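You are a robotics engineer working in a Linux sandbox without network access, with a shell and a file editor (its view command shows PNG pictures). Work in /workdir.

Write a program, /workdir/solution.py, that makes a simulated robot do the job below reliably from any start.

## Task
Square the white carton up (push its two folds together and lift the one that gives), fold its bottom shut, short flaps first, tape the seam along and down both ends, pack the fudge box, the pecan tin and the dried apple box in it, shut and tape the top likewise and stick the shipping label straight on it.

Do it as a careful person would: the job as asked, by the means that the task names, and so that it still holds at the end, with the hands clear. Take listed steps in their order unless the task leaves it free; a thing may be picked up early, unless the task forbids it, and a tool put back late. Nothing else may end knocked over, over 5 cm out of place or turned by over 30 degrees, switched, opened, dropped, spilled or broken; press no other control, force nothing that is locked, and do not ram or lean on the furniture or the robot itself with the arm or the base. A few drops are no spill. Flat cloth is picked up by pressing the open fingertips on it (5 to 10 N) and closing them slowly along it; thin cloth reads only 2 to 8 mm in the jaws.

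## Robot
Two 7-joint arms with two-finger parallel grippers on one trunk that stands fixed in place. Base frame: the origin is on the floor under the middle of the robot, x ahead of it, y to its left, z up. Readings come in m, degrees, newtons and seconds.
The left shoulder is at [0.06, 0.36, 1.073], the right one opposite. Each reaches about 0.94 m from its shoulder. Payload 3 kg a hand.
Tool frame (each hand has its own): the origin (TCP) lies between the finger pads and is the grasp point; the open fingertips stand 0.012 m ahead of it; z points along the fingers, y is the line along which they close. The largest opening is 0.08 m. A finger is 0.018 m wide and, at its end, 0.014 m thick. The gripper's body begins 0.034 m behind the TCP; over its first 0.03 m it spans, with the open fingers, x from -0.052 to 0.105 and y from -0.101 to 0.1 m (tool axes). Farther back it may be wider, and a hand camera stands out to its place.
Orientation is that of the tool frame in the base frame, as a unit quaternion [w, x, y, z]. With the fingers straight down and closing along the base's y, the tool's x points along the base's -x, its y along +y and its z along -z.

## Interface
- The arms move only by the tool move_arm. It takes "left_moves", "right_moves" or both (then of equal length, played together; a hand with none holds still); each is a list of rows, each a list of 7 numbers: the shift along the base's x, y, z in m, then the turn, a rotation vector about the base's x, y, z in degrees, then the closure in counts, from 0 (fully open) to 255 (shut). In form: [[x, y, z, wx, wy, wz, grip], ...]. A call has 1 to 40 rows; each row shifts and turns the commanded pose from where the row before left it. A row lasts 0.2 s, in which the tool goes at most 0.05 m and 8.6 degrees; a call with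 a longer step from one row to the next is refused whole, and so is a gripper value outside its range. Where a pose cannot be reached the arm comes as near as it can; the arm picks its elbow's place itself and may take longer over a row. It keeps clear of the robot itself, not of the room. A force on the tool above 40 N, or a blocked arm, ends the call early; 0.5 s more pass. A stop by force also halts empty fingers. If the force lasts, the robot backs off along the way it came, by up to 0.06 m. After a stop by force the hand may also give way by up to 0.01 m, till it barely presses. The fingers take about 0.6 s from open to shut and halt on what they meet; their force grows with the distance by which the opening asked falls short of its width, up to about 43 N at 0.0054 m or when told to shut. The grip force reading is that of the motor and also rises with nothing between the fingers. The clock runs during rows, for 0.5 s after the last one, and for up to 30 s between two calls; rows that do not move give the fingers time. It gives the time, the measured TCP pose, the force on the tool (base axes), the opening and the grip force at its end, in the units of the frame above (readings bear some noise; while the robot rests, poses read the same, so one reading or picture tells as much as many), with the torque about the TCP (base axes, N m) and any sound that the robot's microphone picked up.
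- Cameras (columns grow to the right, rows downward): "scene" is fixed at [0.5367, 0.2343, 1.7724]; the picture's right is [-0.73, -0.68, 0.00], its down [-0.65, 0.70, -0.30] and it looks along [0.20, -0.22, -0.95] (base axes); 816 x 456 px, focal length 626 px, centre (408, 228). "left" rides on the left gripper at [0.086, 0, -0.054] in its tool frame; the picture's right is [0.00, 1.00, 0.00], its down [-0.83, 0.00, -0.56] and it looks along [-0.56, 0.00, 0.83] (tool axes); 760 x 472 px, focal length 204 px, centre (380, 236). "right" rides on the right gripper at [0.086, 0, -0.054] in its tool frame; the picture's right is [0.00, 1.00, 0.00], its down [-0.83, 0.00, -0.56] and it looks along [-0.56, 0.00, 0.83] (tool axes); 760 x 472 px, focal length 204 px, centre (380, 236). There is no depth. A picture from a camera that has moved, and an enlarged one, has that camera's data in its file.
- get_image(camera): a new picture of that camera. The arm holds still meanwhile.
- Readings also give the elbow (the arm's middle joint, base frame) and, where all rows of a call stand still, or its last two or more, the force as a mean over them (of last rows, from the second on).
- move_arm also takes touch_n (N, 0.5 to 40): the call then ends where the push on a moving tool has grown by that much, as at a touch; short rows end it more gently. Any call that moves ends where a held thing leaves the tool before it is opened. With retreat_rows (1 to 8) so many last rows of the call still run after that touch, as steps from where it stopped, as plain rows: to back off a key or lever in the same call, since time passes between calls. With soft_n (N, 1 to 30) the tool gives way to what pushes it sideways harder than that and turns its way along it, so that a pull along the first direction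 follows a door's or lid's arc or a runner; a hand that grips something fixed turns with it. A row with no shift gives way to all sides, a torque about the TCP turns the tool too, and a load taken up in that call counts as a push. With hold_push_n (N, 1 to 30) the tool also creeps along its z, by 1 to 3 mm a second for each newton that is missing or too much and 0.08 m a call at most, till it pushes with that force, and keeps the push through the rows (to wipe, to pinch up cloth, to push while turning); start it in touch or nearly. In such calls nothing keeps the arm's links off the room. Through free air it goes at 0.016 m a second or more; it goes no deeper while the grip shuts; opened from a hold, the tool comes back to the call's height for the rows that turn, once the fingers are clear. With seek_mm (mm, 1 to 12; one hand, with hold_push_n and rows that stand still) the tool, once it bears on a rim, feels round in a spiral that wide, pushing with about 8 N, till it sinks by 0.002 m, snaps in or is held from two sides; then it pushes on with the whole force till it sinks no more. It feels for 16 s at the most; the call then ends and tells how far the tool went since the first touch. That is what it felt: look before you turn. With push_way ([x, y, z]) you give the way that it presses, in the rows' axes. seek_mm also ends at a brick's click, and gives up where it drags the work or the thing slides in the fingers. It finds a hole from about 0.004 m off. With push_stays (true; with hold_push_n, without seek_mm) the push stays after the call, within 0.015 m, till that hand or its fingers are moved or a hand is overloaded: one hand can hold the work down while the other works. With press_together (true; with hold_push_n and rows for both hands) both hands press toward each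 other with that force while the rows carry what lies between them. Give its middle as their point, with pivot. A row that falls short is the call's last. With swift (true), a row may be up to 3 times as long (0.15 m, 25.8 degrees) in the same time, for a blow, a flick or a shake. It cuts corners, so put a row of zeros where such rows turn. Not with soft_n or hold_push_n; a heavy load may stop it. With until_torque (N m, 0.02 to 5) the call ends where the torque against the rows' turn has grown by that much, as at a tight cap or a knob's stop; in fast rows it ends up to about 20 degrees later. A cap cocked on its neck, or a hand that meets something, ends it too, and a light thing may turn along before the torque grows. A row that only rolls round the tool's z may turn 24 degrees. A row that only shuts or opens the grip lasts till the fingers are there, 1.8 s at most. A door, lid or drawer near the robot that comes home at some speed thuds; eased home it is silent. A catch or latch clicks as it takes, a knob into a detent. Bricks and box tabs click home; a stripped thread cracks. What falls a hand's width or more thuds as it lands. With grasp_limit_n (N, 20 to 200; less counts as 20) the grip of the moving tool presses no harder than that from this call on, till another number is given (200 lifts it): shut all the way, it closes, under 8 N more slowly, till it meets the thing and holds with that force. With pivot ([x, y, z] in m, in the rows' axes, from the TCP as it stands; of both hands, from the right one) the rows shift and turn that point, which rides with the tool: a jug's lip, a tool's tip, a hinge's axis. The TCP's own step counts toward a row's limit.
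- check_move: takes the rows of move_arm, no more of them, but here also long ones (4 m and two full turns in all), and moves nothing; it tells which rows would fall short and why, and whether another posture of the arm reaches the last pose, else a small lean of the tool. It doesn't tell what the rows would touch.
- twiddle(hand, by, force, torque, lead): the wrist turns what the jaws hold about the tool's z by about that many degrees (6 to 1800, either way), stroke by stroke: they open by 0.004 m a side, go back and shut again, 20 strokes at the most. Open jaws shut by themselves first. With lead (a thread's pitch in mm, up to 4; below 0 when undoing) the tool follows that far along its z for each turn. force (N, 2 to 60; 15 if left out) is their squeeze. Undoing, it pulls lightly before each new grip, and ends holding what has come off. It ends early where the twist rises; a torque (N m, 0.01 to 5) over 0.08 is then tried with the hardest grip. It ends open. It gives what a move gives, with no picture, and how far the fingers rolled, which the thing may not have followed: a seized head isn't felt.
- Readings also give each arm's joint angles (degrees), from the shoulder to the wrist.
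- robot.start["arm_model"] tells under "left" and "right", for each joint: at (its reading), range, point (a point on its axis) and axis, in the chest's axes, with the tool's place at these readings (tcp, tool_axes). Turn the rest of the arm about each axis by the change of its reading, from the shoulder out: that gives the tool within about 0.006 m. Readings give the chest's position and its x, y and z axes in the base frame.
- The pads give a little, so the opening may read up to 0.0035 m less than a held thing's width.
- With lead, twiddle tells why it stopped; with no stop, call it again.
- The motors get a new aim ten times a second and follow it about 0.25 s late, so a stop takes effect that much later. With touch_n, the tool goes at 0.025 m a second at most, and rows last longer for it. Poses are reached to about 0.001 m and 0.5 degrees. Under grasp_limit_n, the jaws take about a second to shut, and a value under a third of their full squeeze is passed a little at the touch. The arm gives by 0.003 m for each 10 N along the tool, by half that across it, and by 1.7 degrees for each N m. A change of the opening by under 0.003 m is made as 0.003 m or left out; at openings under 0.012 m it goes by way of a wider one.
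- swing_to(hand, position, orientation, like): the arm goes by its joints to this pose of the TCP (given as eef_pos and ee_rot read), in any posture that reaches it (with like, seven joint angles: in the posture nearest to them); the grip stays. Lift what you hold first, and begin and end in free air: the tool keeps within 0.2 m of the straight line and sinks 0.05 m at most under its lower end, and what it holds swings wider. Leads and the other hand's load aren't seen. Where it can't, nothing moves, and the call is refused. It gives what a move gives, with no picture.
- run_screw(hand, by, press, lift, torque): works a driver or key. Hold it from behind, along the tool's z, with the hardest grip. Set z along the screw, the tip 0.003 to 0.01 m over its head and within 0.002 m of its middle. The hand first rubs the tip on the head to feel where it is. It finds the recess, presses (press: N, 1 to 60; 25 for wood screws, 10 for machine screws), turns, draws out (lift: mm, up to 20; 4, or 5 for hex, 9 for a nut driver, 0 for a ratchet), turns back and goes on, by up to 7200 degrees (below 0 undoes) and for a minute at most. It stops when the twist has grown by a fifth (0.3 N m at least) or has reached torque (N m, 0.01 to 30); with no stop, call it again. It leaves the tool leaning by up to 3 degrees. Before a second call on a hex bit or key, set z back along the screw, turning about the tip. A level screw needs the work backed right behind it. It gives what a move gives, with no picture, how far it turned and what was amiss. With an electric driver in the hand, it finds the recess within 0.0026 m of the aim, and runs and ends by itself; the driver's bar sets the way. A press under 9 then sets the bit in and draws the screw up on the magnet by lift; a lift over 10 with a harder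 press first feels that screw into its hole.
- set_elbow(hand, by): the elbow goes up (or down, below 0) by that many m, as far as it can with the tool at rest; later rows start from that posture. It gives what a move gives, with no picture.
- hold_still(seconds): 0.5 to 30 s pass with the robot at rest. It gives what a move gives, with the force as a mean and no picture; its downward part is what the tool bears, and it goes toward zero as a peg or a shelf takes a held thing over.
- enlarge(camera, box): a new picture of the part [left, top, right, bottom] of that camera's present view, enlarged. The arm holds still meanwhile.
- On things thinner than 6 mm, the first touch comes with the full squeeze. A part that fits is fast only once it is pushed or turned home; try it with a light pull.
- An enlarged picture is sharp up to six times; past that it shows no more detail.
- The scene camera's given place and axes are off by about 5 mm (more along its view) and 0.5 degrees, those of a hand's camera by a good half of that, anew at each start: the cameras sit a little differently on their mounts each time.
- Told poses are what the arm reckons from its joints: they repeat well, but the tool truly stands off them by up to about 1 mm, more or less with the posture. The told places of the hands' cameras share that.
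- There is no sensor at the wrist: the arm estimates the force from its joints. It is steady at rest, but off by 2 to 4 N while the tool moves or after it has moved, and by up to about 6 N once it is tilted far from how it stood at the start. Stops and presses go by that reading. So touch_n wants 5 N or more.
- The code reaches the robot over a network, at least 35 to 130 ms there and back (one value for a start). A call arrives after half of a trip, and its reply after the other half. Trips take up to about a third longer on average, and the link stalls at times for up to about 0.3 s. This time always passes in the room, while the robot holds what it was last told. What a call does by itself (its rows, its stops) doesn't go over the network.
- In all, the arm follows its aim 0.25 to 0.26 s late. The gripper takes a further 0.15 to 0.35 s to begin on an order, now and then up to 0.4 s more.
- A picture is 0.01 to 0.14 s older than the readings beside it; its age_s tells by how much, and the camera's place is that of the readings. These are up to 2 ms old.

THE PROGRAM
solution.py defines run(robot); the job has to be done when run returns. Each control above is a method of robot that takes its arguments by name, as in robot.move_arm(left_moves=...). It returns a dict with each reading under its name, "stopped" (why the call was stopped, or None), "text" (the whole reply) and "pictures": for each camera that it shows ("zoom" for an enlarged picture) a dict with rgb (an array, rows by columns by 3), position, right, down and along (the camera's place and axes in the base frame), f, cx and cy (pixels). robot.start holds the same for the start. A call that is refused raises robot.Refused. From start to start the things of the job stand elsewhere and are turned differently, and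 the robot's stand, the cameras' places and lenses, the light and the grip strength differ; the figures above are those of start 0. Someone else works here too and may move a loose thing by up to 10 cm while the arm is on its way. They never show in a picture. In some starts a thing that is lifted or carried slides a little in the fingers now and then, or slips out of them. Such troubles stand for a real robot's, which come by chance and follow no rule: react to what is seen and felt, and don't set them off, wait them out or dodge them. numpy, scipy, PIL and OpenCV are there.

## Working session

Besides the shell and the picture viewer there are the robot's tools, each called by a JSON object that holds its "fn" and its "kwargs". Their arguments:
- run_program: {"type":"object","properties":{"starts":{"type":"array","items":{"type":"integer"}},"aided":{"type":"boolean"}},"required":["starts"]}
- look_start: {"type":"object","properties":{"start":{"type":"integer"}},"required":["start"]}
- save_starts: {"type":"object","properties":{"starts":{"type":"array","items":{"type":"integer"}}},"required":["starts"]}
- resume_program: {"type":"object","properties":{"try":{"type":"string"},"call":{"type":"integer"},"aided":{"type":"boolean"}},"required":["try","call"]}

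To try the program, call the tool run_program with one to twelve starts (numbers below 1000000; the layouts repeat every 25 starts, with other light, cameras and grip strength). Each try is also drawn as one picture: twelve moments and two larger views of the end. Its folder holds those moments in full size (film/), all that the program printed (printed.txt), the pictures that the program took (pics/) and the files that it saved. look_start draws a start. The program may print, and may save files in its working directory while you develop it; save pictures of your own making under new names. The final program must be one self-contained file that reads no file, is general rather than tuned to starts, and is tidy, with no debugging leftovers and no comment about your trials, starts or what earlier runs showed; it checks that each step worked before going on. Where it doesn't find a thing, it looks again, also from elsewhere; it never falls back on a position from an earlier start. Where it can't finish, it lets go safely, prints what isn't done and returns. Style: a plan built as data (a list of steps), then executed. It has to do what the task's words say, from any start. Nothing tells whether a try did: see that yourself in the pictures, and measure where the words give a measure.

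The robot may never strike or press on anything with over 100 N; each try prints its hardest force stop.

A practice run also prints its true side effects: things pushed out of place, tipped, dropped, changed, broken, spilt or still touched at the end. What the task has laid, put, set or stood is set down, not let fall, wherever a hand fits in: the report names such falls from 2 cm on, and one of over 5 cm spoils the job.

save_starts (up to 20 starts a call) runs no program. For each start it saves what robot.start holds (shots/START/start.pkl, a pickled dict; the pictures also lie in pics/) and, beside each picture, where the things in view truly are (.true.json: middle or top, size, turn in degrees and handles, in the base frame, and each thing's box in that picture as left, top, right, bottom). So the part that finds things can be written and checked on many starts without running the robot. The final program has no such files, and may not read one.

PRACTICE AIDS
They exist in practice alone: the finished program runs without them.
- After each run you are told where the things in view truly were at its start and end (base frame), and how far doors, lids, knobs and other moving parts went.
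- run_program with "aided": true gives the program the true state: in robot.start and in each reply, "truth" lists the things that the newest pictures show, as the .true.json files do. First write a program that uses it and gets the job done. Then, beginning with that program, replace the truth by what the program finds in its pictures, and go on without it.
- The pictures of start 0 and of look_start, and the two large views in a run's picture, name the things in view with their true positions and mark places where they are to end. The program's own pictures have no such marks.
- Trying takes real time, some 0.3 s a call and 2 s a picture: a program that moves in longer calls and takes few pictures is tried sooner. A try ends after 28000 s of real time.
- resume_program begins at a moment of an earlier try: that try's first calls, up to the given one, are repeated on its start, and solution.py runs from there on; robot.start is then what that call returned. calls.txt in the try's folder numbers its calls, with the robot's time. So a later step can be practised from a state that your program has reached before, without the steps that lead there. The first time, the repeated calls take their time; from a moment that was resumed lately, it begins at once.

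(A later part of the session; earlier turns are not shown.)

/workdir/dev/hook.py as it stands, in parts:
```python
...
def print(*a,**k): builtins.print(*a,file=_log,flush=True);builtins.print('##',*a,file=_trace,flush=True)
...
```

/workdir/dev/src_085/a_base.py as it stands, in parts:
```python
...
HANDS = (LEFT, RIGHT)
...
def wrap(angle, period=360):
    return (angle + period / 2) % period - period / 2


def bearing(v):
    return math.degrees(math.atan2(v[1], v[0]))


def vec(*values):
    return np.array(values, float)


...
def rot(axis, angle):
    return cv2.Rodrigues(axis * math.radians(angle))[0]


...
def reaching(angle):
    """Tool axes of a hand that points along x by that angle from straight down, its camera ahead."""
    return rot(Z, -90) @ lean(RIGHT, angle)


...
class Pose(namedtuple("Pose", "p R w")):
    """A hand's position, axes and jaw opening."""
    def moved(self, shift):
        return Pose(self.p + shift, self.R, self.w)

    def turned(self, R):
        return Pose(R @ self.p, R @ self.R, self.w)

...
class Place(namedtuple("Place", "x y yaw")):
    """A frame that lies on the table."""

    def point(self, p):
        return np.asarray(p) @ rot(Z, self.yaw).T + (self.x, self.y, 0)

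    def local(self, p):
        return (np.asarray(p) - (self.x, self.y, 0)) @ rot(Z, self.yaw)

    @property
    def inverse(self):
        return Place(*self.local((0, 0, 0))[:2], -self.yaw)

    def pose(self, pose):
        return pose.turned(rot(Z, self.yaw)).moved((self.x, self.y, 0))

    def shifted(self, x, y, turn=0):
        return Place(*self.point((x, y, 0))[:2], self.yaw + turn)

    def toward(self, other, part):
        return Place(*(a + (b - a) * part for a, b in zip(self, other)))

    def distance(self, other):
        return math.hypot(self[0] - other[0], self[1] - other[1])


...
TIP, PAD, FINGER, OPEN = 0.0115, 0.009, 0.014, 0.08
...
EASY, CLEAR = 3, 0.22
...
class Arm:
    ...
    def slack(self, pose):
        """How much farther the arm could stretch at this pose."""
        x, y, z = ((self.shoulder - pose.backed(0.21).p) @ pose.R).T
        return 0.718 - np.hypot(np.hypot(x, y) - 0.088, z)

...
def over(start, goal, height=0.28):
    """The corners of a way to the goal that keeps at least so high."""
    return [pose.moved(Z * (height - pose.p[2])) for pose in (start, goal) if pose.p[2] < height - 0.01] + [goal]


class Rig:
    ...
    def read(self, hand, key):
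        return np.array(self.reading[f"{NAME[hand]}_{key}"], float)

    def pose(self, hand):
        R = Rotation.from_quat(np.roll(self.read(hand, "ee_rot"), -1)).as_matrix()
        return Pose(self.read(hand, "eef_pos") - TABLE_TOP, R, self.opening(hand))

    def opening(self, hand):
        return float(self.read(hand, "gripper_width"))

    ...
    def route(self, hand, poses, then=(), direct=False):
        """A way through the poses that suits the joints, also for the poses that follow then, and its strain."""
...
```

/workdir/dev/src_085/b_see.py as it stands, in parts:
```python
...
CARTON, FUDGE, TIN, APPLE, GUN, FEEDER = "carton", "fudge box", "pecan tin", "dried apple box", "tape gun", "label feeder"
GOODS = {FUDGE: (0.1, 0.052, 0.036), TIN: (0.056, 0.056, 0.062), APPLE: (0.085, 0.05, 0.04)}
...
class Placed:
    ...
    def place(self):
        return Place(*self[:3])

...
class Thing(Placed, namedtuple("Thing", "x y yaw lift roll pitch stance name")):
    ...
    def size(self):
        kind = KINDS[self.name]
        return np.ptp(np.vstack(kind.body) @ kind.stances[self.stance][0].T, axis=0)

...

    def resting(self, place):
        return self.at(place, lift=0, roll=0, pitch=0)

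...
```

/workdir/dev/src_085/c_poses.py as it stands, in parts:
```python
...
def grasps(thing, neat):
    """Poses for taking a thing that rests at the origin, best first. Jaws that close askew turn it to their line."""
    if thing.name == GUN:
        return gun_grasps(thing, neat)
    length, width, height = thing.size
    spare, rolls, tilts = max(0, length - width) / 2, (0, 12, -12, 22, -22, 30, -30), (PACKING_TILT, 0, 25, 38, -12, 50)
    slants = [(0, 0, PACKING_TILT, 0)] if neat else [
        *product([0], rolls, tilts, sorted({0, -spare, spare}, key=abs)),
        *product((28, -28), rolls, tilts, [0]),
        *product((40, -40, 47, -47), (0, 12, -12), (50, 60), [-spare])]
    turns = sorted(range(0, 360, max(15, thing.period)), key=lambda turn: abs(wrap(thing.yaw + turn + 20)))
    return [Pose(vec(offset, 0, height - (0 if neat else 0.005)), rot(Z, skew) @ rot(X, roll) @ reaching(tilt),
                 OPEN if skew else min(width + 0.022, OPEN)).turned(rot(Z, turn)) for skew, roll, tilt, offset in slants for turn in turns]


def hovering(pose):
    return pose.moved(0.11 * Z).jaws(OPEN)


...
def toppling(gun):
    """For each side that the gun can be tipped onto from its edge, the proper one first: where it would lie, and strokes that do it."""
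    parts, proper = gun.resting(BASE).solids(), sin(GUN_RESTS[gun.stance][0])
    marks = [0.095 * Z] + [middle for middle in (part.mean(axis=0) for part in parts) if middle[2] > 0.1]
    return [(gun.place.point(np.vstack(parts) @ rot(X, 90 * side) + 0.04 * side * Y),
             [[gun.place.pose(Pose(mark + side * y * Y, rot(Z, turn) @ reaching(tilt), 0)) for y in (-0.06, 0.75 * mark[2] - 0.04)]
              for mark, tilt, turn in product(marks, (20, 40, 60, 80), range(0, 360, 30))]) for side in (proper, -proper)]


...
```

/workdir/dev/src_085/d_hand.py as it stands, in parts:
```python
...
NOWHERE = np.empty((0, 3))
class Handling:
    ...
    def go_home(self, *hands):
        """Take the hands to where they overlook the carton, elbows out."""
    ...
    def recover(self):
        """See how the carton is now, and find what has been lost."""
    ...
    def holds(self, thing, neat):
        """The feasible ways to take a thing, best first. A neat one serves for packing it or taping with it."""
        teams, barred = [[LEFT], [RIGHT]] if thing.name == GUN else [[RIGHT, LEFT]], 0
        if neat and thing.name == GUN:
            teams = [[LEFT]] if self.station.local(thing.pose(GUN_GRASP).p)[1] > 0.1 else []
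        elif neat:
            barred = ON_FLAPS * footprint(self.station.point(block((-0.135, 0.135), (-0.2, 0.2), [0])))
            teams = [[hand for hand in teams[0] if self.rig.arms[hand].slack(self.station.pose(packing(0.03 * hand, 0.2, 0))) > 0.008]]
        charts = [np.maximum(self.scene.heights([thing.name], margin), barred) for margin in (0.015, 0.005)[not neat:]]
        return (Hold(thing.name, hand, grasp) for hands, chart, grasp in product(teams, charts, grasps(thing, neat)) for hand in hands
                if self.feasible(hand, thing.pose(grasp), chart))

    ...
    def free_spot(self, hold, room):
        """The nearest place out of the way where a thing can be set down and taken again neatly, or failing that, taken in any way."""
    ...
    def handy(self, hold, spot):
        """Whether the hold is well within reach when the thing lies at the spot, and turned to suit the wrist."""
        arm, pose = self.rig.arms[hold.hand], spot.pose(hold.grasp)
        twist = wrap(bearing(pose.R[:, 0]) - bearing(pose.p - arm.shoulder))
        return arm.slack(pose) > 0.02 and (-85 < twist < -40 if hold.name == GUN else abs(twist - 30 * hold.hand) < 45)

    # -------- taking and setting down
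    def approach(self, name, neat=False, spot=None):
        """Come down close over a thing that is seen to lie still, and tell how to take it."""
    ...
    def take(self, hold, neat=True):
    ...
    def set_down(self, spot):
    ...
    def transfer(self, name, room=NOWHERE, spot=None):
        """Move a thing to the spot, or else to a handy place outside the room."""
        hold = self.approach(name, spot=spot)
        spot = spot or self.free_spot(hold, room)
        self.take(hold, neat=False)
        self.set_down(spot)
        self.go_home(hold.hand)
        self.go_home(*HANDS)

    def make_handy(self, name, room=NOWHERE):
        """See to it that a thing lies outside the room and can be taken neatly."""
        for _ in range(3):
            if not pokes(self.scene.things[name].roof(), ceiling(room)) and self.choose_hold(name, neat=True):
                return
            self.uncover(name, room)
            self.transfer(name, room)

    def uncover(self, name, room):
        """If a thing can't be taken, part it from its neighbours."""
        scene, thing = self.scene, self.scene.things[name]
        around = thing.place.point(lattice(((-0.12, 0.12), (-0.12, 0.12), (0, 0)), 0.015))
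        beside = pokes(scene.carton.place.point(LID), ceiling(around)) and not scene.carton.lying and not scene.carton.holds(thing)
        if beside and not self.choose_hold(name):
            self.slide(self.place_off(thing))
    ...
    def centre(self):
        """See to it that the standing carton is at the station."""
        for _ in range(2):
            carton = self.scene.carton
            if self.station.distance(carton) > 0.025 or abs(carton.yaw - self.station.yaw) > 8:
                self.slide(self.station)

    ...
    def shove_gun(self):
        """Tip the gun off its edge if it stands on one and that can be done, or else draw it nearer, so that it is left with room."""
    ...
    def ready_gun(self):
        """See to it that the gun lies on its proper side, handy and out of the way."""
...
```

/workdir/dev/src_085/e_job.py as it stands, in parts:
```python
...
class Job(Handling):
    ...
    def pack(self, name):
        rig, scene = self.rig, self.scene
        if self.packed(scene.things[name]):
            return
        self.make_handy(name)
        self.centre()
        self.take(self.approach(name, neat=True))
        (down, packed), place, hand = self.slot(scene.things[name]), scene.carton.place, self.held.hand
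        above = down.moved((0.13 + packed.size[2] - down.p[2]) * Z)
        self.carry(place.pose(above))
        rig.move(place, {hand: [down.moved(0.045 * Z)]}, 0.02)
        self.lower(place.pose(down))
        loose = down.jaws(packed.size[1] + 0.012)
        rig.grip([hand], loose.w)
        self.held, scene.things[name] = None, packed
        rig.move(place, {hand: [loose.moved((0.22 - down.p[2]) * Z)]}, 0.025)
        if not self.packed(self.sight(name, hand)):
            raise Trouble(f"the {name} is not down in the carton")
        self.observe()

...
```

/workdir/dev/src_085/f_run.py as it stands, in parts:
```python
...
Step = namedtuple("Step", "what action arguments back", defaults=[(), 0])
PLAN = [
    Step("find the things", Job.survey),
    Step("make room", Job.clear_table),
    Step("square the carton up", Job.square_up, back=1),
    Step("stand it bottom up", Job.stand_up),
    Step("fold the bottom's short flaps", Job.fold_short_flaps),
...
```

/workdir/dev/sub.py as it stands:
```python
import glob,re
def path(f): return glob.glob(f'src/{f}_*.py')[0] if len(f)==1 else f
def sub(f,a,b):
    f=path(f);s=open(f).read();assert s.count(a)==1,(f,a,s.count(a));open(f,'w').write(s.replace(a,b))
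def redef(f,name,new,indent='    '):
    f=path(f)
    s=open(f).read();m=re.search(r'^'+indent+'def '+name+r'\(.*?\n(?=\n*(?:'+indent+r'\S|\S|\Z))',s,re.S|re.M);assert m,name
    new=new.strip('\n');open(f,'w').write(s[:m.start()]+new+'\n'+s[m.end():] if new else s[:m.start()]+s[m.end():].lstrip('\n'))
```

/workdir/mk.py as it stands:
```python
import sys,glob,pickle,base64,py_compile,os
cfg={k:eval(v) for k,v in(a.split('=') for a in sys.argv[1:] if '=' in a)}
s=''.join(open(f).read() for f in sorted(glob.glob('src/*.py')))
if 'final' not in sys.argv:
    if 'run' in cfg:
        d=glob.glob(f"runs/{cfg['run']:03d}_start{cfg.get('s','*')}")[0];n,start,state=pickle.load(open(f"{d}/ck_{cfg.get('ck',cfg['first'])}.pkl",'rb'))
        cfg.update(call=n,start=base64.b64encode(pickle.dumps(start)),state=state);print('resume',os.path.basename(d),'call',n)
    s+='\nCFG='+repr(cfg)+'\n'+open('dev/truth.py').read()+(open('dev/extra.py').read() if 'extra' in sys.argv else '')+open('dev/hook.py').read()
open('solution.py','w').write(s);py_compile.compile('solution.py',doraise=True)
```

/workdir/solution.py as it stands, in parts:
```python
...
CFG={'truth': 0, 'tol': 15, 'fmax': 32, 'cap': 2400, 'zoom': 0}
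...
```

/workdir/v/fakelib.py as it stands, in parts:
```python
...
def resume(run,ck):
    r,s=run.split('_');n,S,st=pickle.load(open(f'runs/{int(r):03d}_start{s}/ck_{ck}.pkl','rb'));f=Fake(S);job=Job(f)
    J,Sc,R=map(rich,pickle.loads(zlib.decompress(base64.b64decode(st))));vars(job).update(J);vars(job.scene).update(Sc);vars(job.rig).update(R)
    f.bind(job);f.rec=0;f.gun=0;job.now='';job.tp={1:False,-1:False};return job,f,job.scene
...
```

```bash
cd /workdir && cat > /tmp/e.py <<'EOF'
exec(open('dev/sub.py').read())
sub('b','''    def resting(self, place):''','''    @property
    def upended(self):
        """Whether it stands on an end and so is too tall for the carton."""
        return self.name in GOODS and self.size[2] > 0.09

    def resting(self, place):''')
sub('c','''    turns = sorted(range(0, 360, max(15, thing.period)), key=lambda turn: abs(wrap(thing.yaw + turn + 20)))
''','''    sideways = neat and thing.upended
    turns = sorted(range(0, 360, 90 if sideways else max(15, thing.period)), key=lambda turn: abs(wrap(thing.yaw + turn + 20)))
    if sideways:
        return [laying(width if turn % 180 else length, 90).moved(height / 2 * Z).turned(rot(Z, turn)) for turn in turns]
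''')
sub('c','''def hovering(pose):''','''def laying(thickness, angle):
    """The hand on a box of that thickness, from the box's middle, when it is tipped from its long face toward its end by the angle."""
    return Pose(vec(0.015, 0, thickness / 2 - 0.012), reaching(-20), OPEN).turned(rot(Y, -angle))


def hovering(pose):''')
sub('c','''             [[gun.place.pose(Pose(mark + side * y * Y, rot(Z, turn) @ reaching(tilt), 0)) for y in (-0.06, 0.75 * mark[2] - 0.04)]
''','''             [[gun.place.pose(Pose(mark + vec(0, side * y, rise), rot(Z, turn) @ reaching(tilt), 0))
               for y, rise in ((-0.06, -0.005), (-0.042, -0.005), (-0.012, 0.015), (0.75 * mark[2] - 0.035, 0.015))]
''')
sub('c','''    """For each side that the gun can be tipped onto from its edge, the proper one first: where it would lie, and strokes that do it."""''',
'''    """For each side that the gun can be tipped onto from its edge, the proper one first: where it would lie, and strokes that do it.
    They rise as the spot that they touch does, or the fingers' friction would hold it down."""''')
sub('d','''A neat one serves for packing it or taping with it."""''','''A neat one serves for laying it flat, packing it or taping with it."""''')
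sub('d','''        self.take(hold, neat=False)
        self.set_down(spot)
        self.go_home(hold.hand)
        self.go_home(*HANDS)
''','''        self.take(hold, neat=False)
        self.leave_at(spot)

    def leave_at(self, spot):
        hand = self.held.hand
        self.set_down(spot)
        self.go_home(hand)
        self.go_home(*HANDS)

    def lay_flat(self, name):
        """Take a box that stands on its end from the side, and set it down on a long face."""
        hold, things = self.approach(name, neat=True), self.scene.things
        self.take(hold, neat=False)
        choices = [things[name]._replace(yaw=bearing(self.rig.aim[hold.hand].R[:, 2]), stance=stance) for stance in (0, 1)]
        things[name] = min(choices, key=lambda laid: abs(laid.size[1] - self.rig.opening(hold.hand)))
        thickness = things[name].size[2]
        self.held = hold._replace(grasp=laying(thickness, 0).moved(thickness / 2 * Z))
        self.leave_at(self.free_spot(self.held, NOWHERE))
''')
sub('e','''        self.make_handy(name)
        self.centre()
        self.take(self.approach(name, neat=True))
''','''        self.make_handy(name)
        if scene.things[name].upended:
            self.lay_flat(name)
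            self.make_handy(name)
        self.centre()
        self.take(self.approach(name, neat=True))
''')
EOF
python3 /tmp/e.py && grep -n "def reaching" -A4 src/a_base.py; sed -n '70,200p' v/fakelib.py; cat dev/hook.py | head -80
```

```text
73:def reaching(angle):
74-    """Tool axes of a hand that points along x by that angle from straight down, its camera ahead."""
75-    return rot(Z, -90) @ lean(RIGHT, angle)
76-
77-
def setup(s):
    places,carton,table,clutter,S=L[s];f=Fake(S);job=Job(f);f.bind(job);sc=job.scene
    sc.things={k:Thing.flat(k,Place(*v)) for k,v in places.items()};sc.carton=Carton(*carton);sc.carton=sc.carton if sc.carton.shear<90 else sc.carton._replace(shear=2,yaw=sc.carton.yaw-180)
    sc.table=table;sc.clutter=clutter;f.rec=0;f.gun=0;job.now='';next(job.lookouts());job.station=job.choose_station();return job,f,sc
def I(v): return '['+' '.join(f'{x:.0f}' for x in v)+']'
def upto(job,a,b):
    f=job.rig.robot
    for i,st in list(enumerate(PLAN))[a:b]:
        f.notes={};n=job.now=st.action.__name__;job.tp={1:False,-1:False};f.gun=n=='tape_half';st.action(job,*st.arguments)
import zlib,base64
def rich(x):
    if isinstance(x,tuple) and x and isinstance(x[0],str) and x[0][0]=='@': return globals()[x[0][1:]](*x[1])
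    if isinstance(x,dict): return {k:rich(v) for k,v in x.items()}
    return x
def resume(run,ck):
    r,s=run.split('_');n,S,st=pickle.load(open(f'runs/{int(r):03d}_start{s}/ck_{ck}.pkl','rb'));f=Fake(S);job=Job(f)
    J,Sc,R=map(rich,pickle.loads(zlib.decompress(base64.b64decode(st))));vars(job).update(J);vars(job.scene).update(Sc);vars(job.rig).update(R)
    f.bind(job);f.rec=0;f.gun=0;job.now='';job.tp={1:False,-1:False};return job,f,job.scene
def chartpic(job,extra=()):
    sc=job.scene;h=sc.heights(margin=0);im=np.dstack([sc.table*90+(h>0)*100,np.clip(h*1400,0,255),np.clip(h*1400,0,255)+(ceiling(job.station.point(WORK_ROOM))<.06)*(h==0)*120]).astype(np.uint8)
    for p in extra: im[footprint(p)]=(0,255,0)
    return cv2.resize(np.ascontiguousarray(im[::-1,::-1]),None,fx=2,fy=2,interpolation=0)


# ================================================================ development hook
import os,builtins,pickle,base64,zlib,time,traceback,inspect
np.set_printoptions(precision=3,suppress=True,linewidth=170)
_log=open('log.txt','w');_trace=open('trace.txt','w')
def print(*a,**k): builtins.print(*a,file=_log,flush=True);builtins.print('##',*a,file=_trace,flush=True)
def I(v): return '['+' '.join(f'{x:.0f}' for x in v)+']'
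ROWS=[]
class Spy:
    def __init__(s,robot): s.r=robot;s.start=robot.start;s.Refused=robot.Refused;s.T={};s.n=CFG.get('call',0);s.clock=0;s.last=robot.start
    def __getattr__(s,name):
        def call(**k):
            try: r=getattr(s.r,name)(**k)
            except s.Refused as e: print('   refused',s.n,name,k.get('hand'),I(k.get('like',[])),str(e)[:160]);raise
            s.n+=1
            if name in('move_arm','swing_to','hold_still','set_elbow'):
                ROWS.append((name,k,{q:v for q,v in s.last.items() if q[:4] in('left','righ')},{q:v for q,v in r.items() if q[:4] in('left','righ','cloc')}));s.T={};s.last=r;s.clock=r['clock']
                who=[f'{f.function}:{f.lineno}' for f in inspect.stack(0) if hasattr(Job,f.function)][:2]
                t=f"{s.n} {r['clock']:.0f}s {name[:2]} {'<'.join(who)}"
                for h in('left','right'):
                    if h+'_moves' in k or k.get('hand')==h or np.linalg.norm(r[h+'_force'])>7:
                        t+=f" |{h[0]} p{I((np.array(r[h+'_eef_pos'])-TABLE_TOP)*1000)} w{r[h+'_gripper_width']*1000:.1f} F{I(r[h+'_force'])} q{I(r[h+'_joint angles'])}"
                extra=r['text'].split('clock')[0].strip()
                builtins.print(t,extra[:200],file=_trace,flush=True)
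                if r['stopped'] or max(np.linalg.norm(r[h+'_force'])*(h+'_moves' in k) for h in('left','right'))>CFG.get('fmax',28): print('   !',t,r['stopped'] or '')
                if 'sound' in r['text']: print('   sound',s.n,who,[l for l in r['text'].split('\n') if 'sound' in l])
            for t in r.get('truth') or []:
                if name in('get_image','enlarge'): s.T[t['name']]=t
            return r
        return call
def plain(x):
    if isinstance(x,(Place,Carton,Pose,Thing)): return ('@'+type(x).__name__,tuple(x))
    if isinstance(x,dict): return {k:plain(v) for k,v in x.items() if k not in('pictures','truth')}
    return x
def rich(x):
    if isinstance(x,tuple) and x and isinstance(x[0],str) and x[0][0]=='@': return globals()[x[0][1:]](*x[1])
    if isinstance(x,dict): return {k:rich(v) for k,v in x.items()}
    return x
def scene_state(sc): return plain({k:v for k,v in vars(sc).items() if k!='rig'})
_init=View.__init__
def _view(s,picture,*a): _init(s,picture,*a);s.raw=(picture,*a)
View.__init__=_view
def save(sc,what,views,*args):
    spy=sc.rig.robot;raw=[({**v.raw[0],'position':v.eye+TABLE_TOP,'rgb':cv2.imencode('.png',v.raw[0]['rgb'])[1]},*v.raw[1:]) for v in views]
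    cams=[getattr(v,'camera',None) for v in views]
    open(f'see_{spy.n:03d}_{what}.pk','wb').write(zlib.compress(pickle.dumps((STEP[0],scene_state(sc),raw,cams,[plain(a) for a in args],spy.T)),1))
_look=Scene.look
def look(sc,*cams):
    V=_look(sc,*cams)
    for v,c in zip(V,cams): v.camera=c
    return V
Scene.look=look
_seek=Scene.seek
def seek(sc,name,views,*a,**k):
    save(sc,name.split()[0],views,name);was=sc.things.get(name);ok=_seek(sc,name,views,*a,**k);T=sc.rig.robot.T;P=true_places(T).get(name)
    if P is None: print(f'    see {name}',ok and np.array(sc.things[name][:7]));return ok
    bad=not ok;more=''
    if ok:
        p=sc.things[name];e=np.r_[P.local(p.place.point((0,0,0)))[:2]*1000,wrap(p.yaw-P.yaw,p.period)];bad=abs(e).max()>CFG.get('tol',9)
        if k or any(p[3:7]): more=f'{np.array(p[3:7])}'
    if was and was.place.distance(P)>.015: more+=f' MOVED {I(1000*(np.array(P[:2])-was[:2]))} {wrap(P.yaw-was.yaw,was.period):.0f}'
    if k or bad: t=T['blue tape gun' if name==GUN else name];more+=f" LOST? c{np.array(t['centre'])} size{np.array(t['size'])}"
    print(f'    see {sc.rig.robot.n} {name}',I(e) if ok else 'MISSED','BAD'*int(bad),more)
    if CFG.get('truth')==1 or(CFG.get('truth') and bad and not k): sc.things[name]=Thing.flat(name,P);ok=True
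    return ok
Scene.seek=seek
def compare(sc,c,extra=''):
    spy=sc.rig.robot;t=true_carton(spy.T,c)
    if t is None: print('    carton',spy.n,np.array(c[:3]),I(c[3:8]),extra);return c
    e=np.r_[t.place.local(c.place.point((0,0,0)))[:2]*1000,np.array(c[2:8])-t[2:8]];bad=abs(e[:2]).max()>CFG.get('tol',9)-3 or abs(e[2])>CFG.get("tol",9)/3 or abs(e[3])>8 or abs(e[4:]).max()>25 or t.lying!=c.lying
    print('    carton',spy.n,np.array(t[:3]),I(t[3:8]),'lying'*t.lying,'err',I(e),extra,'BAD'*int(bad))
    return t if CFG.get('truth')==1 or(CFG.get('truth') and bad) else c
_fit=Scene.fit_carton;_flat=Scene.seek_flat_carton;QUIET=[0];STEP=[0]
def fit(sc,views,guesses,*a,**k):
    if not QUIET[0]: save(sc,'carton',views,*guesses)
    c,m=_fit(sc,views,guesses,*a,**k)
    return (c,m) if QUIET[0] else (compare(sc,c,np.round(m,2)),m)
def flat(sc,views):
    save(sc,'flat',views);QUIET[0]=1;ok=_flat(sc,views);QUIET[0]=0
```

```bash
cd /workdir && cat > /tmp/t.py <<'EOF'
exec(open('v/fakelib.py').read())
for ck in ('1_83',13,'13_372','13_458'):
    job,f,sc=resume('85_328',ck);print(ck,sc.things[FUDGE],job.station);t=time.time()
    try:
        job.make_handy(FUDGE);print(' handy',sc.things[FUDGE],time.time()-t)
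        job.lay_flat(FUDGE);print(' laid',sc.things[FUDGE],time.time()-t)
        if ck!='1_83': job.pack(FUDGE);print(' packed',sc.things[FUDGE])
    except Trouble as e: print('  TR',e)
    print(f.notes)
job,f,sc=resume('85_337','6_142');f.gun=1
job.recover=lambda:None
job.shove_gun();print(f.notes,f.aim[1].p)
EOF
python3 /tmp/t.py; tail -32 dev/hook.py; cat dev/extra.py
```

```text
1_83 Thing(x=np.float64(0.633116294200147), y=np.float64(-0.22015293035472788), yaw=np.float64(-9.875), lift=np.float64(0.0), roll=np.float64(0.0), pitch=np.float64(0.0), stance=2, name='fudge box') Place(x=np.float64(0.6250000000000004), y=np.float64(0.130000000000001), yaw=-5)
 handy Thing(x=np.float64(0.633116294200147), y=np.float64(-0.22015293035472788), yaw=np.float64(-9.875), lift=np.float64(0.0), roll=np.float64(0.0), pitch=np.float64(0.0), stance=2, name='fudge box') 0.16803789138793945
 laid Thing(x=np.float64(0.6400000000000003), y=np.float64(0.5100000000000013), yaw=20.124999999999996, lift=0, roll=0, pitch=0, stance=0, name='fudge box') 2.43601393699646
{'swl': [36.0, '[-62 48 60 92 23 77 70]', 'approach:11<lay_flat:2']}
13 Thing(x=np.float64(0.633116294200147), y=np.float64(-0.22015293035472788), yaw=np.float64(-9.875), lift=np.float64(0.0), roll=np.float64(0.0), pitch=np.float64(0.0), stance=2, name='fudge box') Place(x=np.float64(0.6250000000000004), y=np.float64(0.130000000000001), yaw=-5)
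 handy Thing(x=np.float64(0.6400000000000003), y=np.float64(-0.22999999999999932), yaw=np.float64(-9.875), lift=0, roll=0, pitch=0, stance=2, name='fudge box') 2.91780161857605
  TR the fudge box can't be reached
{}
13_372 Thing(x=np.float64(0.6026612955085756), y=np.float64(0.08048232719735268), yaw=np.float64(-5.15625), lift=np.float64(0.004999999888241291), roll=np.float64(0.0), pitch=np.float64(0.0), stance=2, name='fudge box') Place(x=np.float64(0.6250000000000004), y=np.float64(0.130000000000001), yaw=-5)
 handy Thing(x=np.float64(0.6000000000000003), y=np.float64(-0.18999999999999928), yaw=np.float64(-5.15625), lift=0, roll=0, pitch=0, stance=2, name='fudge box') 0.5244903564453125
 laid Thing(x=np.float64(0.6000000000000003), y=np.float64(-0.18999999999999928), yaw=144.84375, lift=0, roll=0, pitch=0, stance=0, name='fudge box') 1.3709449768066406
 packed Thing(x=np.float64(0.6036198314344278), y=np.float64(0.0821376476562608), yaw=np.float64(-5.75), lift=np.float32(0.005), roll=0, pitch=0, stance=0, name='fudge box')
{'swr': [98.0, '[-33 -3 45 137 84 62 51]', 'go_home:8<leave_at:3<lay_flat:8']}
13_458 Thing(x=np.float64(0.6042413525671141), y=np.float64(0.08102226077325304), yaw=np.float64(-5.3125), lift=np.float64(0.004999999888241291), roll=np.float64(0.0), pitch=np.float64(0.0), stance=2, name='fudge box') Place(x=np.float64(0.6250000000000004), y=np.float64(0.130000000000001), yaw=-5)
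 handy Thing(x=np.float64(0.6000000000000003), y=np.float64(-0.18999999999999928), yaw=np.float64(-5.3125), lift=0, roll=0, pitch=0, stance=2, name='fudge box') 0.5132327079772949
 laid Thing(x=np.float64(0.6000000000000003), y=np.float64(-0.18999999999999928), yaw=144.6875, lift=0, roll=0, pitch=0, stance=0, name='fudge box') 1.3491942882537842
 packed Thing(x=np.float64(0.6036198314344278), y=np.float64(0.0821376476562608), yaw=np.float64(-5.75), lift=np.float32(0.005), roll=0, pitch=0, stance=0, name='fudge box')
{'swr': [101.0, '[-33 -3 45 137 84 62 51]', 'go_home:8<leave_at:3<lay_flat:8']}
{} [0.779 0.346 0.159]
    pic=job.rig.sc;d=job.scene.carton.place.point((0,0,.1))+TABLE_TOP-pic['position'];z=d@pic['along']
    u,v=pic['cx']+pic['f']*(d@pic['right'])/z,pic['cy']+pic['f']*(d@pic['down'])/z;W,H=2*pic['cx'],2*pic['cy']
    w=min(pic['f']*half/z,W/2);h=w*H/W;u=np.clip(u,w,W-w);v=np.clip(v,h,H-h);spy.enlarge(camera='scene',box=[int(u-w),int(v-h),int(u+w),int(v+h)])
def traced(index,step):
    def action(job,*a):
        spy=job.rig.robot;STEP[0]=index
        if index<CFG.get('first',0) and CFG.get('state'): return
        if CFG.get('state'):
            J,S,R=map(rich,pickle.loads(zlib.decompress(base64.b64decode(CFG.pop('state')))))
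            vars(job).update(J);vars(job.scene).update(S);vars(job.rig).update(R)
            if step.action in(Job.tape_half,Job.spin,Job.lay_label): job.views=dict(zip(HANDS,job.scene.look(*HANDS)))
        if index>CFG.get('last',99)+1: return
        st=(plain({k:v for k,v in vars(job).items() if k not in('rig','scene','views','outcomes')}),scene_state(job.scene),plain({k:v for k,v in vars(job.rig).items() if k not in('robot','arms')}))
        pickle.dump((spy.n,plain(START[0]),base64.b64encode(zlib.compress(pickle.dumps(st)))),open(f'ck_{index}'+f'_{spy.n}'*os.path.exists(f'ck_{index}.pkl')+'.pkl','wb'))
        if index>CFG.get('last',99): return
        if spy.clock>CFG.get('cap',1350): raise SystemError('cap')
        print(f'{index} {step.what} @{spy.n} {spy.clock:.0f}s')
        try: return step.action(job,*a)
        except Exception as e: print('   TROUBLE',spy.n,repr(e) if isinstance(e,Trouble) else traceback.format_exc()[-700:]);raise
        finally:
            if job.scene.carton and CFG.get('zoom',1): zoom(job)
    return step._replace(action=action)
PLAN[:]=[traced(i,s) for i,s in enumerate(PLAN)]
_run=run;START=[0]
def run(robot):
    spy=Spy(robot)
    if CFG.get('start'): spy.start=pickle.loads(base64.b64decode(CFG['start']))
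    START[0]=spy.start
    try: _run(spy)
    except Exception: print(traceback.format_exc()[-900:]);builtins.print('EXC')
    pickle.dump((plain(spy.start),ROWS),open('rows.pkl','wb'))
    import resource;print(f'end @{spy.n} {spy.clock:.0f}s {resource.getrusage(0).ru_maxrss//1024}MB')
def first(job):
    if not hasattr(job,'begun'):
        job.begun=1;job.lost.add(GUN);job.recover()
    job.tape_half()
PLAN[CFG['first']]=Step('tape a',first)
```

```bash
cd /workdir && sed -n '/^class Rig/,$p' src/a_base.py
```

```text
class Rig:
    """The robot's controls, in terms of poses."""

    def __init__(self, robot):
        self.robot, self.reading = robot, robot.start
        chest = np.array(robot.start["chest position"]) - TABLE_TOP
        self.arms = {h: Arm(robot.start["arm_model"][NAME[h]], chest, robot.start["chest axes"]) for h in HANDS}
        self.aim = {h: self.pose(h) for h in HANDS}

    def read(self, hand, key):
        return np.array(self.reading[f"{NAME[hand]}_{key}"], float)

    def pose(self, hand):
        R = Rotation.from_quat(np.roll(self.read(hand, "ee_rot"), -1)).as_matrix()
        return Pose(self.read(hand, "eef_pos") - TABLE_TOP, R, self.opening(hand))

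    def opening(self, hand):
        return float(self.read(hand, "gripper_width"))

    def joints(self, hand):
        return self.read(hand, "joint angles")

    def force(self, hand):
        return self.read(hand, "mean force" if f"{NAME[hand]}_mean force" in self.reading else "force")

    def give(self, hand):
        """How far the hand is held off its aim."""
        return self.pose(hand).p - self.aim[hand].p

    def resync(self, hands):
        for hand in hands:
            self.aim[hand] = self.pose(hand).jaws(self.aim[hand].w)

    def note(self, reading):
        self.reading = reading
        if reading["stopped"]:
            self.resync(HANDS)
            raise Trouble(f"a move was stopped ({reading['stopped']})")

    def move(self, place, paths, step=0.04, turn=8, **options):
        """Take each hand in straight lines through its poses, which are given in the place's frame."""
        rows = {hand: [] for hand in paths}
        for i in range(max(map(len, paths.values()))):
            legs, needs = {}, [1]
            for hand, path in paths.items():
                start, end = self.aim[hand], place.pose(path[min(i, len(path) - 1)])
                legs[hand], self.aim[hand] = np.r_[end.p - start.p, rotvec(end.R @ start.R.T)], end
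                sinking = -legs[hand][2] * (hand_points(end)[:, 2].min() < AMONG_THINGS)
                needs += np.linalg.norm(legs[hand][:3]) / step, np.linalg.norm(legs[hand][3:]) / turn, sinking / GENTLE_STEP
            count = math.ceil(max(needs) - 1e-6)
            for hand, leg in legs.items():
                closure = float(np.clip(255 * (1 - self.aim[hand].w / OPEN), 0, 255))
                rows[hand] += [(leg / count).tolist() + [closure]] * count
        for first in range(0, max(map(len, rows.values())), 40):
            moves = {f"{NAME[hand]}_moves": rows[hand][first:first + 40] for hand in paths}
            self.note(self.robot.move_arm(**moves, **options))
        short = [hand for hand in paths if np.linalg.norm(self.give(hand)) > 0.025]
        if short:
            self.resync(short)
            raise Trouble(f"the {NAME[short[0]]} hand fell short of its aim")

    def route(self, hand, poses, then=(), direct=False):
        """A way through the poses that suits the joints, also for the poses that follow then, and its strain."""
        arm, legs = self.arms[hand], list(zip([self.aim[hand], *poses], poses))
        turning = np.argmax([np.linalg.norm(rotvec(end.R @ start.R.T)) for start, end in legs])
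        choices = []
        for long_way in (False, True):
            path = [pose for index, leg in enumerate(legs) for pose in between(*leg, long_way and index == turning)]
            path[:-1] = [arm.drawn_in(pose) if pose.p[2] > CLEAR else pose for pose in path[:-1]]
            joints, strain = arm.follow(path + line([poses[-1], *then]), self.joints(hand))
            choices.append((strain + 2.5 * long_way + 0.3 * max(0, abs(joints[6] + 45) - 150), long_way, path, strain))
            if direct or choices[0][0] < 2.5:
                break
        return min(choices)[2:]

    def fly(self, place, paths, then=None, direct=False):
        """Go fast through free air, in a way that also suits the paths that follow then."""
        routes, later = {}, {}
        for hand, path in paths.items():
            later[hand] = [place.pose(pose) for pose in then[hand]] if then else []
            route = self.route(hand, [place.pose(pose) for pose in path], later[hand], direct)[0]
            self.limber(hand, route + later[hand])
            routes[hand] = self.vault(hand, route, later[hand])
        self.move(BASE, routes, 0.049, 8.5)
        self.trim(routes)
        for hand in routes:
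            self.limber(hand, later[hand])

    def trim(self, hands):
        """Bring hands in free air right to their aims, off which they drift wherever an arm falls short on the way."""
        astray = {hand: [self.aim[hand]] for hand in hands if np.linalg.norm(self.give(hand)) > 0.0015
                  or np.linalg.norm(rotvec(self.pose(hand).R.T @ self.aim[hand].R)) > 1}
        if astray:
            self.move(BASE, astray)
            self.resync(astray)
            self.move(BASE, astray)

    def swing(self, hand, pose, like):
        """Go by the joints to the pose, in the posture nearest to the given one; tell whether there was a way to it."""
        orientation = np.roll(Rotation.from_matrix(pose.R).as_quat(), 1)
        try:
            self.note(self.robot.swing_to(hand=NAME[hand], position=(pose.p + TABLE_TOP).tolist(),
                                          orientation=orientation.tolist(), like=like.tolist()))
        except self.robot.Refused:
            return False
        self.aim[hand] = pose.jaws(self.aim[hand].w)
        return True

    def settle(self, hand, posture):
        """Take the posture where the hand is, unless the arm nearly has it."""
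        if np.abs(self.joints(hand) - posture).max() > 40:
            self.swing(hand, self.aim[hand], posture)

    def limber(self, hand, poses):
        """If the coming poses would strain the arm and the hand is well clear, swing the elbow to where it suits them."""
        arm, joints, start = self.arms[hand], self.joints(hand), self.aim[hand]
        path = line([start, *poses])
        least, best = arm.follow(path, joints)[1], []
        for way in (1, -1) if least > EASY / 2 and start.p[2] > CLEAR else ():
            postures = arm.swivel(start, joints, way)
            for count in range(2, len(postures) + 1, 2):
                if (cost := arm.follow(path, postures[count - 1])[1] + 0.2 * count) < least:
                    least, best = cost, postures[:count]
        for posture in best[::-4][::-1]:
            self.swing(hand, start, posture)

    def vault(self, hand, route, later):
        """If the route is too much for the arm, go by the joints over its high part. Give what is left of it."""
        arm, high = self.arms[hand], [index for index, pose in enumerate(route) if pose.p[2] > CLEAR]
        later = line([route[-1], *later])
        strain = arm.follow(route + later, self.joints(hand))[1]
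        if not high or strain < 2 * EASY:
            return route
        rest = route[high[-1]:]
        postures = [arm.solve(rest[0], start, 60)[0] for start in POSTURES]
        strains = [arm.follow(rest + later, posture)[1] for posture in postures]
        if min(strains) > strain / 2:
            return route
        self.move(BASE, {hand: route[:high[0] + 1]}, 0.049, 8.5)
        return rest if self.swing(hand, rest[0], postures[np.argmin(strains)]) else route[high[0]:]

    def shift(self, hand, by, step=0.04):
        self.move(BASE, {hand: [self.aim[hand].moved(by)]}, step)

    def grip(self, hands, opening, **options):
        self.move(BASE, {hand: [self.aim[hand].jaws(opening)] for hand in hands}, **options)

    def solids(self, camera):
        """The parts of the robot that may stand in the view of a hand's camera."""
        parts = []
        for hand in HANDS:
            pose, joints = self.pose(hand), self.arms[hand].forward(self.joints(hand))[2]
            fingers = [block(*sides) for sides in finger_blocks(pose.w)]
            near = [np.vstack(fingers[:2]), np.vstack(fingers[2:])]
            if hand != camera:
                near += [block(*sides) for sides in HAND_BODY]
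                bulk = block(*[(-0.06, 0.06)] * 3)
                parts.append(np.vstack([joints[3] + bulk, joints[5] + bulk]))
            parts += [points @ pose.R.T + pose.p for points in near]
        return parts

    def picture(self, hand):
        return self.robot.get_image(camera=NAME[hand])["pictures"][NAME[hand]]
```

```bash
cd /workdir && cat > /tmp/t2.py <<'EOF'
exec(open('v/fakelib.py').read())
job,f,sc=resume('85_328',13);rig=job.rig
for hand,pts in ((-1,((.6,-.2),(.64,-.23),(.72,-.23),(.8,-.2),(.62,-.45),(.75,-.45),(.85,0))),(1,((.62,.5),(.75,.5),(.85,.3)))):
  for x,y in pts:
    out=[]
    for yaw in range(-120,121,15):
        pose=Place(x,y,yaw).pose(laying(.036,90).moved(.05*Z))
        tw=wrap(bearing(pose.R[:,0])-bearing(pose.p-rig.arms[hand].shoulder))
        out.append(f"{tw:4.0f}:{min(99,rig.route(hand,over(rig.aim[hand],hovering(pose)),[pose])[1]):2.0f}")
    print(hand,x,y,' '.join(out))
print(EASY)
EOF
python3 /tmp/t2.py
```

```text
-1 0.6 -0.2 -137: 0 -122: 0 -107: 0  -92: 0  -77: 0  -62:71  -47:28  -32:52  -17:99   -2:99   14: 2   29: 0   44: 0   59: 0   74: 0   89: 0  104: 0
-1 0.64 -0.23 -133: 0 -118: 0 -103: 0  -88: 0  -73: 0  -58:51  -43:23  -28:58  -13:99    2:85   18: 1   33: 0   48: 0   63: 0   78: 0   93: 0  108: 0
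-1 0.72 -0.23 -132:99 -117:23 -102: 0  -87: 0  -72: 0  -57:99  -41: 6  -26:29  -11:83    4:65   19: 0   34: 0   49: 0   64: 0   79: 0   94: 0  109: 0
-1 0.8 -0.2 -133:99 -118:99 -103:99  -88: 0  -73: 0  -58: 1  -43:65  -27: 9  -12:53    3:65   18: 0   33: 0   48: 0   63: 0   78: 0   93:19  108:99
-1 0.62 -0.45 -111: 0  -96: 0  -81: 0  -66: 0  -51: 0  -36:18  -21:89   -6:99    9:18   24: 0   40: 0   55: 0   70: 0   85: 0  100: 0  115: 0  130: 0
-1 0.75 -0.45 -113:47  -98: 0  -83: 0  -68: 0  -53: 0  -38:31  -23:37   -8:88    7:28   23: 0   38: 0   53: 0   68: 0   83: 0   98: 0  113:47  128:99
-1 0.85 0 -145:99 -130:99 -115:99 -100:99  -85:99  -70:99  -55:99  -40:99  -25: 5  -10:17    6: 2   21: 0   36: 0   51: 0   66:79   81:99   96:99
1 0.62 0.5 -134: 0 -120: 0 -105: 0  -90: 0  -75: 0  -60: 0  -44: 0  -29: 0  -14: 2    1:99   16:94   31: 3   46: 0   61: 0   77: 0   92: 0  107: 0
1 0.75 0.5 -132:99 -117:99 -102: 0  -87: 0  -72: 0  -57: 0  -42: 0  -27: 0  -12: 2    4:96   19:49   34: 2   49: 0   64: 0   79: 0   94: 0  109:32
1 0.85 0.3 -116:99 -101:99  -86:41  -71: 0  -56: 0  -41: 0  -26: 0  -11: 2    4:61   19:22   35: 3   50: 0   65: 0   80: 1   95:99  110:99  125:99
3
```

```bash
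cd /workdir && cat > /tmp/e.py <<'EOF'
exec(open('dev/sub.py').read())
sub('d','''        twist = wrap(bearing(pose.R[:, 0]) - bearing(pose.p - arm.shoulder))
        return arm.slack(pose) > 0.02 and (-85 < twist < -40 if hold.name == GUN else abs(twist - 30 * hold.hand) < 45)
''','''        twist = hold.hand * wrap(bearing(pose.R[:, 0]) - bearing(pose.p - arm.shoulder))
        least, most = (-85, -40) if hold.name == GUN or self.scene.things[hold.name].upended else (-15, 75)
        return arm.slack(pose) > 0.02 and least < twist < most
''')
EOF
python3 /tmp/e.py && python3 /tmp/t.py | cut -c1-220
cat > dev/extra.py <<'EOF'
def first(job):
    job.ready_gun()
PLAN[CFG['first']]=Step('ready gun',first)
EOF
python3 mk.py extra truth=0 tol=15 fmax=32 cap=2400 zoom=0 first=6 last=6 run=85 s=337 ck="'6_142'"
```

```text
1_83 Thing(x=np.float64(0.633116294200147), y=np.float64(-0.22015293035472788), yaw=np.float64(-9.875), lift=np.float64(0.0), roll=np.float64(0.0), pitch=np.float64(0.0), stance=2, name='fudge box') Place(x=np.float64(0.
 handy Thing(x=np.float64(0.633116294200147), y=np.float64(-0.22015293035472788), yaw=np.float64(-9.875), lift=np.float64(0.0), roll=np.float64(0.0), pitch=np.float64(0.0), stance=2, name='fudge box') 0.16268539428710938
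 laid Thing(x=np.float64(0.6400000000000003), y=np.float64(0.5100000000000013), yaw=20.124999999999996, lift=0, roll=0, pitch=0, stance=0, name='fudge box') 2.425567865371704
{'swl': [36.0, '[-62 48 60 92 23 77 70]', 'approach:11<lay_flat:2']}
13 Thing(x=np.float64(0.633116294200147), y=np.float64(-0.22015293035472788), yaw=np.float64(-9.875), lift=np.float64(0.0), roll=np.float64(0.0), pitch=np.float64(0.0), stance=2, name='fudge box') Place(x=np.float64(0.62
 handy Thing(x=np.float64(0.6600000000000004), y=np.float64(-0.2099999999999993), yaw=np.float64(-9.875), lift=0, roll=0, pitch=0, stance=2, name='fudge box') 1.5510401725769043
 laid Thing(x=np.float64(0.6400000000000003), y=np.float64(-0.18999999999999928), yaw=140.125, lift=0, roll=0, pitch=0, stance=0, name='fudge box') 2.1848835945129395
 packed Thing(x=np.float64(0.6036198314344278), y=np.float64(0.0821376476562608), yaw=np.float64(-5.75), lift=np.float32(0.005), roll=0, pitch=0, stance=0, name='fudge box')
{'swr': [80.0, '[-33 -3 45 137 84 62 51]', 'go_home:8<leave_at:3<lay_flat:8']}
13_372 Thing(x=np.float64(0.6026612955085756), y=np.float64(0.08048232719735268), yaw=np.float64(-5.15625), lift=np.float64(0.004999999888241291), roll=np.float64(0.0), pitch=np.float64(0.0), stance=2, name='fudge box') 
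 handy Thing(x=np.float64(0.6000000000000003), y=np.float64(-0.18999999999999928), yaw=np.float64(-5.15625), lift=0, roll=0, pitch=0, stance=2, name='fudge box') 0.5405945777893066
 laid Thing(x=np.float64(0.6000000000000003), y=np.float64(-0.18999999999999928), yaw=144.84375, lift=0, roll=0, pitch=0, stance=0, name='fudge box') 1.4086956977844238
 packed Thing(x=np.float64(0.6036198314344278), y=np.float64(0.0821376476562608), yaw=np.float64(-5.75), lift=np.float32(0.005), roll=0, pitch=0, stance=0, name='fudge box')
{'swr': [98.0, '[-33 -3 45 137 84 62 51]', 'go_home:8<leave_at:3<lay_flat:8']}
13_458 Thing(x=np.float64(0.6042413525671141), y=np.float64(0.08102226077325304), yaw=np.float64(-5.3125), lift=np.float64(0.004999999888241291), roll=np.float64(0.0), pitch=np.float64(0.0), stance=2, name='fudge box') P
 handy Thing(x=np.float64(0.6000000000000003), y=np.float64(-0.18999999999999928), yaw=np.float64(-5.3125), lift=0, roll=0, pitch=0, stance=2, name='fudge box') 0.5375049114227295
 laid Thing(x=np.float64(0.6000000000000003), y=np.float64(-0.18999999999999928), yaw=144.6875, lift=0, roll=0, pitch=0, stance=0, name='fudge box') 1.3984696865081787
 packed Thing(x=np.float64(0.6036198314344278), y=np.float64(0.0821376476562608), yaw=np.float64(-5.75), lift=np.float32(0.005), roll=0, pitch=0, stance=0, name='fudge box')
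{'swr': [101.0, '[-33 -3 45 137 84 62 51]', 'go_home:8<leave_at:3<lay_flat:8']}
{} [0.779 0.346 0.159]
resume 085_start337 call 142
```

```bash
cd /workdir && sed -n 140,144p runs/085_start337/calls.txt | cut -c1-120; ls -d runs/08[2-5]* | tr '\n' ' '
```

```text
140 307.2 s move_arm
141 307.4 s get_image
142 307.6 s get_image
143 317.3 s move_arm
144 321.9 s move_arm
runs/082_start201 runs/082_start203 runs/082_start205 runs/082_start206 runs/082_start212 runs/082_start213 runs/082_start215 runs/082_start216 runs/082_start218 runs/082_start220 runs/082_start222 runs/082_start224 runs/083_start300 runs/083_start302 runs/083_start304 runs/083_start307 runs/083_start308 runs/083_start309 runs/083_start310 runs/083_start311 runs/083_start314 runs/083_start316 runs/083_start320 runs/083_start323 runs/084_start311 runs/085_start326 runs/085_start328 runs/085_start330 runs/085_start331 runs/085_start334 runs/085_start336 runs/085_start337 runs/085_start338 runs/085_start342 runs/085_start343 runs/085_start346 runs/085_start347 
```

{"fn": "resume_program", "kwargs": {"try": "085_start337", "call": 142, "aided": true}}

```text
start 337: the program ran to its end; ended at 401 s after 31 calls; force stops 0; side effects: none; picture: runs/086_start337/film.png
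truly, at the start (base frame, m): fudge box middle [0.677, -0.237, 0.758], turned 3.0 degrees; white carton inside top [0.643, 0.178, 0.818], turned -89.0 degrees; pecan tin middle [0.507, -0.434, 0.771], turned -43.0 degrees; dried apple box middle [0.642, -0.367, 0.76], turned -29.0 degrees; shipping label middle [0.803, -0.216, 0.815], turned -115.0 degrees; white carton left bottom flap middle [0.602, 0.213, 0.748], turned to 0.0 degrees (shut 90.0, open 0.0); white carton front bottom flap middle [0.599, 0.177, 0.742], turned to 0.0 degrees (shut 90.0, open 0.0); white carton back bottom flap middle [0.601, 0.027, 0.751], turned to 0.0 degrees (shut 90.0, open 0.0); white carton left wall middle [0.687, 0.214, 0.748], turned to 2.0 degrees (shut 90.0, open 0.0); white carton right bottom flap middle [0.606, -0.008, 0.744], turned to -0.0 degrees (shut 90.0, open 0.0); white carton back wall middle [0.69, 0.029, 0.751], turned to 178.0 degrees (shut 90.0, open 0.0); white carton right wall middle [0.691, -0.006, 0.744], turned to 2.0 degrees (shut 90.0, open 0.0); white carton left top flap middle [0.772, 0.216, 0.748], turned to 0.0 degrees (shut 90.0, open 0.0); white carton front top flap middle [0.776, 0.18, 0.742], turned to 0.0 degrees (shut 90.0, open 0.0); white carton back top flap middle [0.779, 0.031, 0.751], turned to 0.0 degrees (shut 90.0, open 0.0); label feeder middle [0.826, -0.227, 0.777], turned -115.0 degrees
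truly, at the end (base frame, m): white carton middle [0.585, 0.069, 0.866], turned -88.0 degrees; fudge box middle [0.677, -0.237, 0.758], turned 3.0 degrees; white carton inside top [0.662, 0.072, 0.911], turned -88.0 degrees; dried apple box middle [0.642, -0.367, 0.76], turned -29.0 degrees; shipping label middle [0.803, -0.216, 0.815], turned -115.0 degrees; white carton right bottom flap middle [0.666, -0.005, 0.913], turned to 90.0 degrees (shut 90.0, open 0.0); white carton left bottom flap middle [0.657, 0.142, 0.913], turned to 90.0 degrees (shut 90.0, open 0.0); white carton right wall middle [0.667, -0.043, 0.866], turned to 87.4 degrees (shut 90.0, open 0.0); white carton left wall middle [0.657, 0.18, 0.866], turned to 87.4 degrees (shut 90.0, open 0.0); white carton front bottom flap middle [0.623, 0.07, 0.917], turned to 90.3 degrees (shut 90.0, open 0.0); white carton back bottom flap middle [0.701, 0.067, 0.917], turned to 90.3 degrees (shut 90.0, open 0.0); white carton right top flap middle [0.666, -0.043, 0.782], turned to 0.1 degrees (shut 90.0, open 0.0); white carton back wall middle [0.739, 0.069, 0.866], turned to 92.6 degrees (shut 90.0, open 0.0); blue tape gun middle [0.799, 0.476, 0.769], turned -67.0 degrees; white carton front top flap middle [0.586, 0.069, 0.778], turned to 0.8 degrees (shut 90.0, open 0.0); label feeder middle [0.826, -0.227, 0.777], turned -115.0 degrees
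truly, parts that move: white carton left bottom flap turns from 90 (shut) to 0 (open) degrees: 0 at the start, 0 to 108.6 on the way, 90 at the end; white carton front bottom flap turns from 90 (shut) to 0 (open) degrees: 0 at the start, -3.1 to 90.3 on the way, 90.3 at the end; white carton back bottom flap turns from 90 (shut) to 0 (open) degrees: 0 at the start, -2.2 to 90.3 on the way, 90.3 at the end; white carton left wall turns from 90 (shut) to 0 (open) degrees: 2 at the start, 2 to 93.3 on the way, 87.4 at the end; white carton right bottom flap turns from 90 (shut) to 0 (open) degrees: -0 at the start, -0 to 107 on the way, 90 at the end; white carton back wall turns from 90 (shut) to 0 (open) degrees: 178 at the start, 86.7 to 178 on the way, 92.6 at the end; white carton right wall turns from 90 (shut) to 0 (open) degrees: 2 at the start, 2 to 93.3 on the way, 87.4 at the end; white carton left top flap turns from 90 (shut) to 0 (open) degrees: 0 at the start, -0.1 to 0 on the way, -0.1 at the end
```

```bash
cd /workdir && cut -c1-170 runs/086_start337/log.txt; grep "shove_gun:" runs/086_start337/trace.txt | cut -c1-150; cat > dev/extra.py <<'EOF'
def first(job):
    if job.scene.things[FUDGE].upended:
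        job.make_handy(FUDGE);job.lay_flat(FUDGE);job.lost.add(FUDGE);job.recover()
PLAN[CFG['first']]=Step('lay flat',first)
EOF
python3 mk.py extra truth=0 tol=15 fmax=32 cap=2400 zoom=0 first=1 last=1 run=85 s=328 ck="'1_83'"
```

```text
6 ready gun @142 0s
    carton 147 [0.662 0.069 2.568] [87 90 90 90 90]  err [1 0 -0 -0 -2 0 0 0] [0.81 0.   0.04] 
    see 155 tape gun [1 -2 -1]  [0. 0. 0. 0.] MOVED [-61 111] -19 LOST? c[0.855 0.452 0.769] size[0.307 0.125 0.058]
    carton 158 [0.662 0.069 2.568] [87 90 90 90 90]  err [1 0 -0 -1 -2 0 0 0] [0.79 0.01 0.01] 
    see 160 tape gun [0 2 1]  
The carton is packed, taped and labelled.
end @173 401s 305MB
143 311s mo travel:1264<shove_gun:1611 |l p[848 232 180] w0.0 F[-2 1 0] q[6 58 -2 52 23 69 88] 
144 317s mo shove_gun:1613<ready_gun:1650 |l p[779 346 159] w0.0 F[-0 -2 2] q[-1 42 -3 83 26 58 74] 
resume 085_start328 call 83
```

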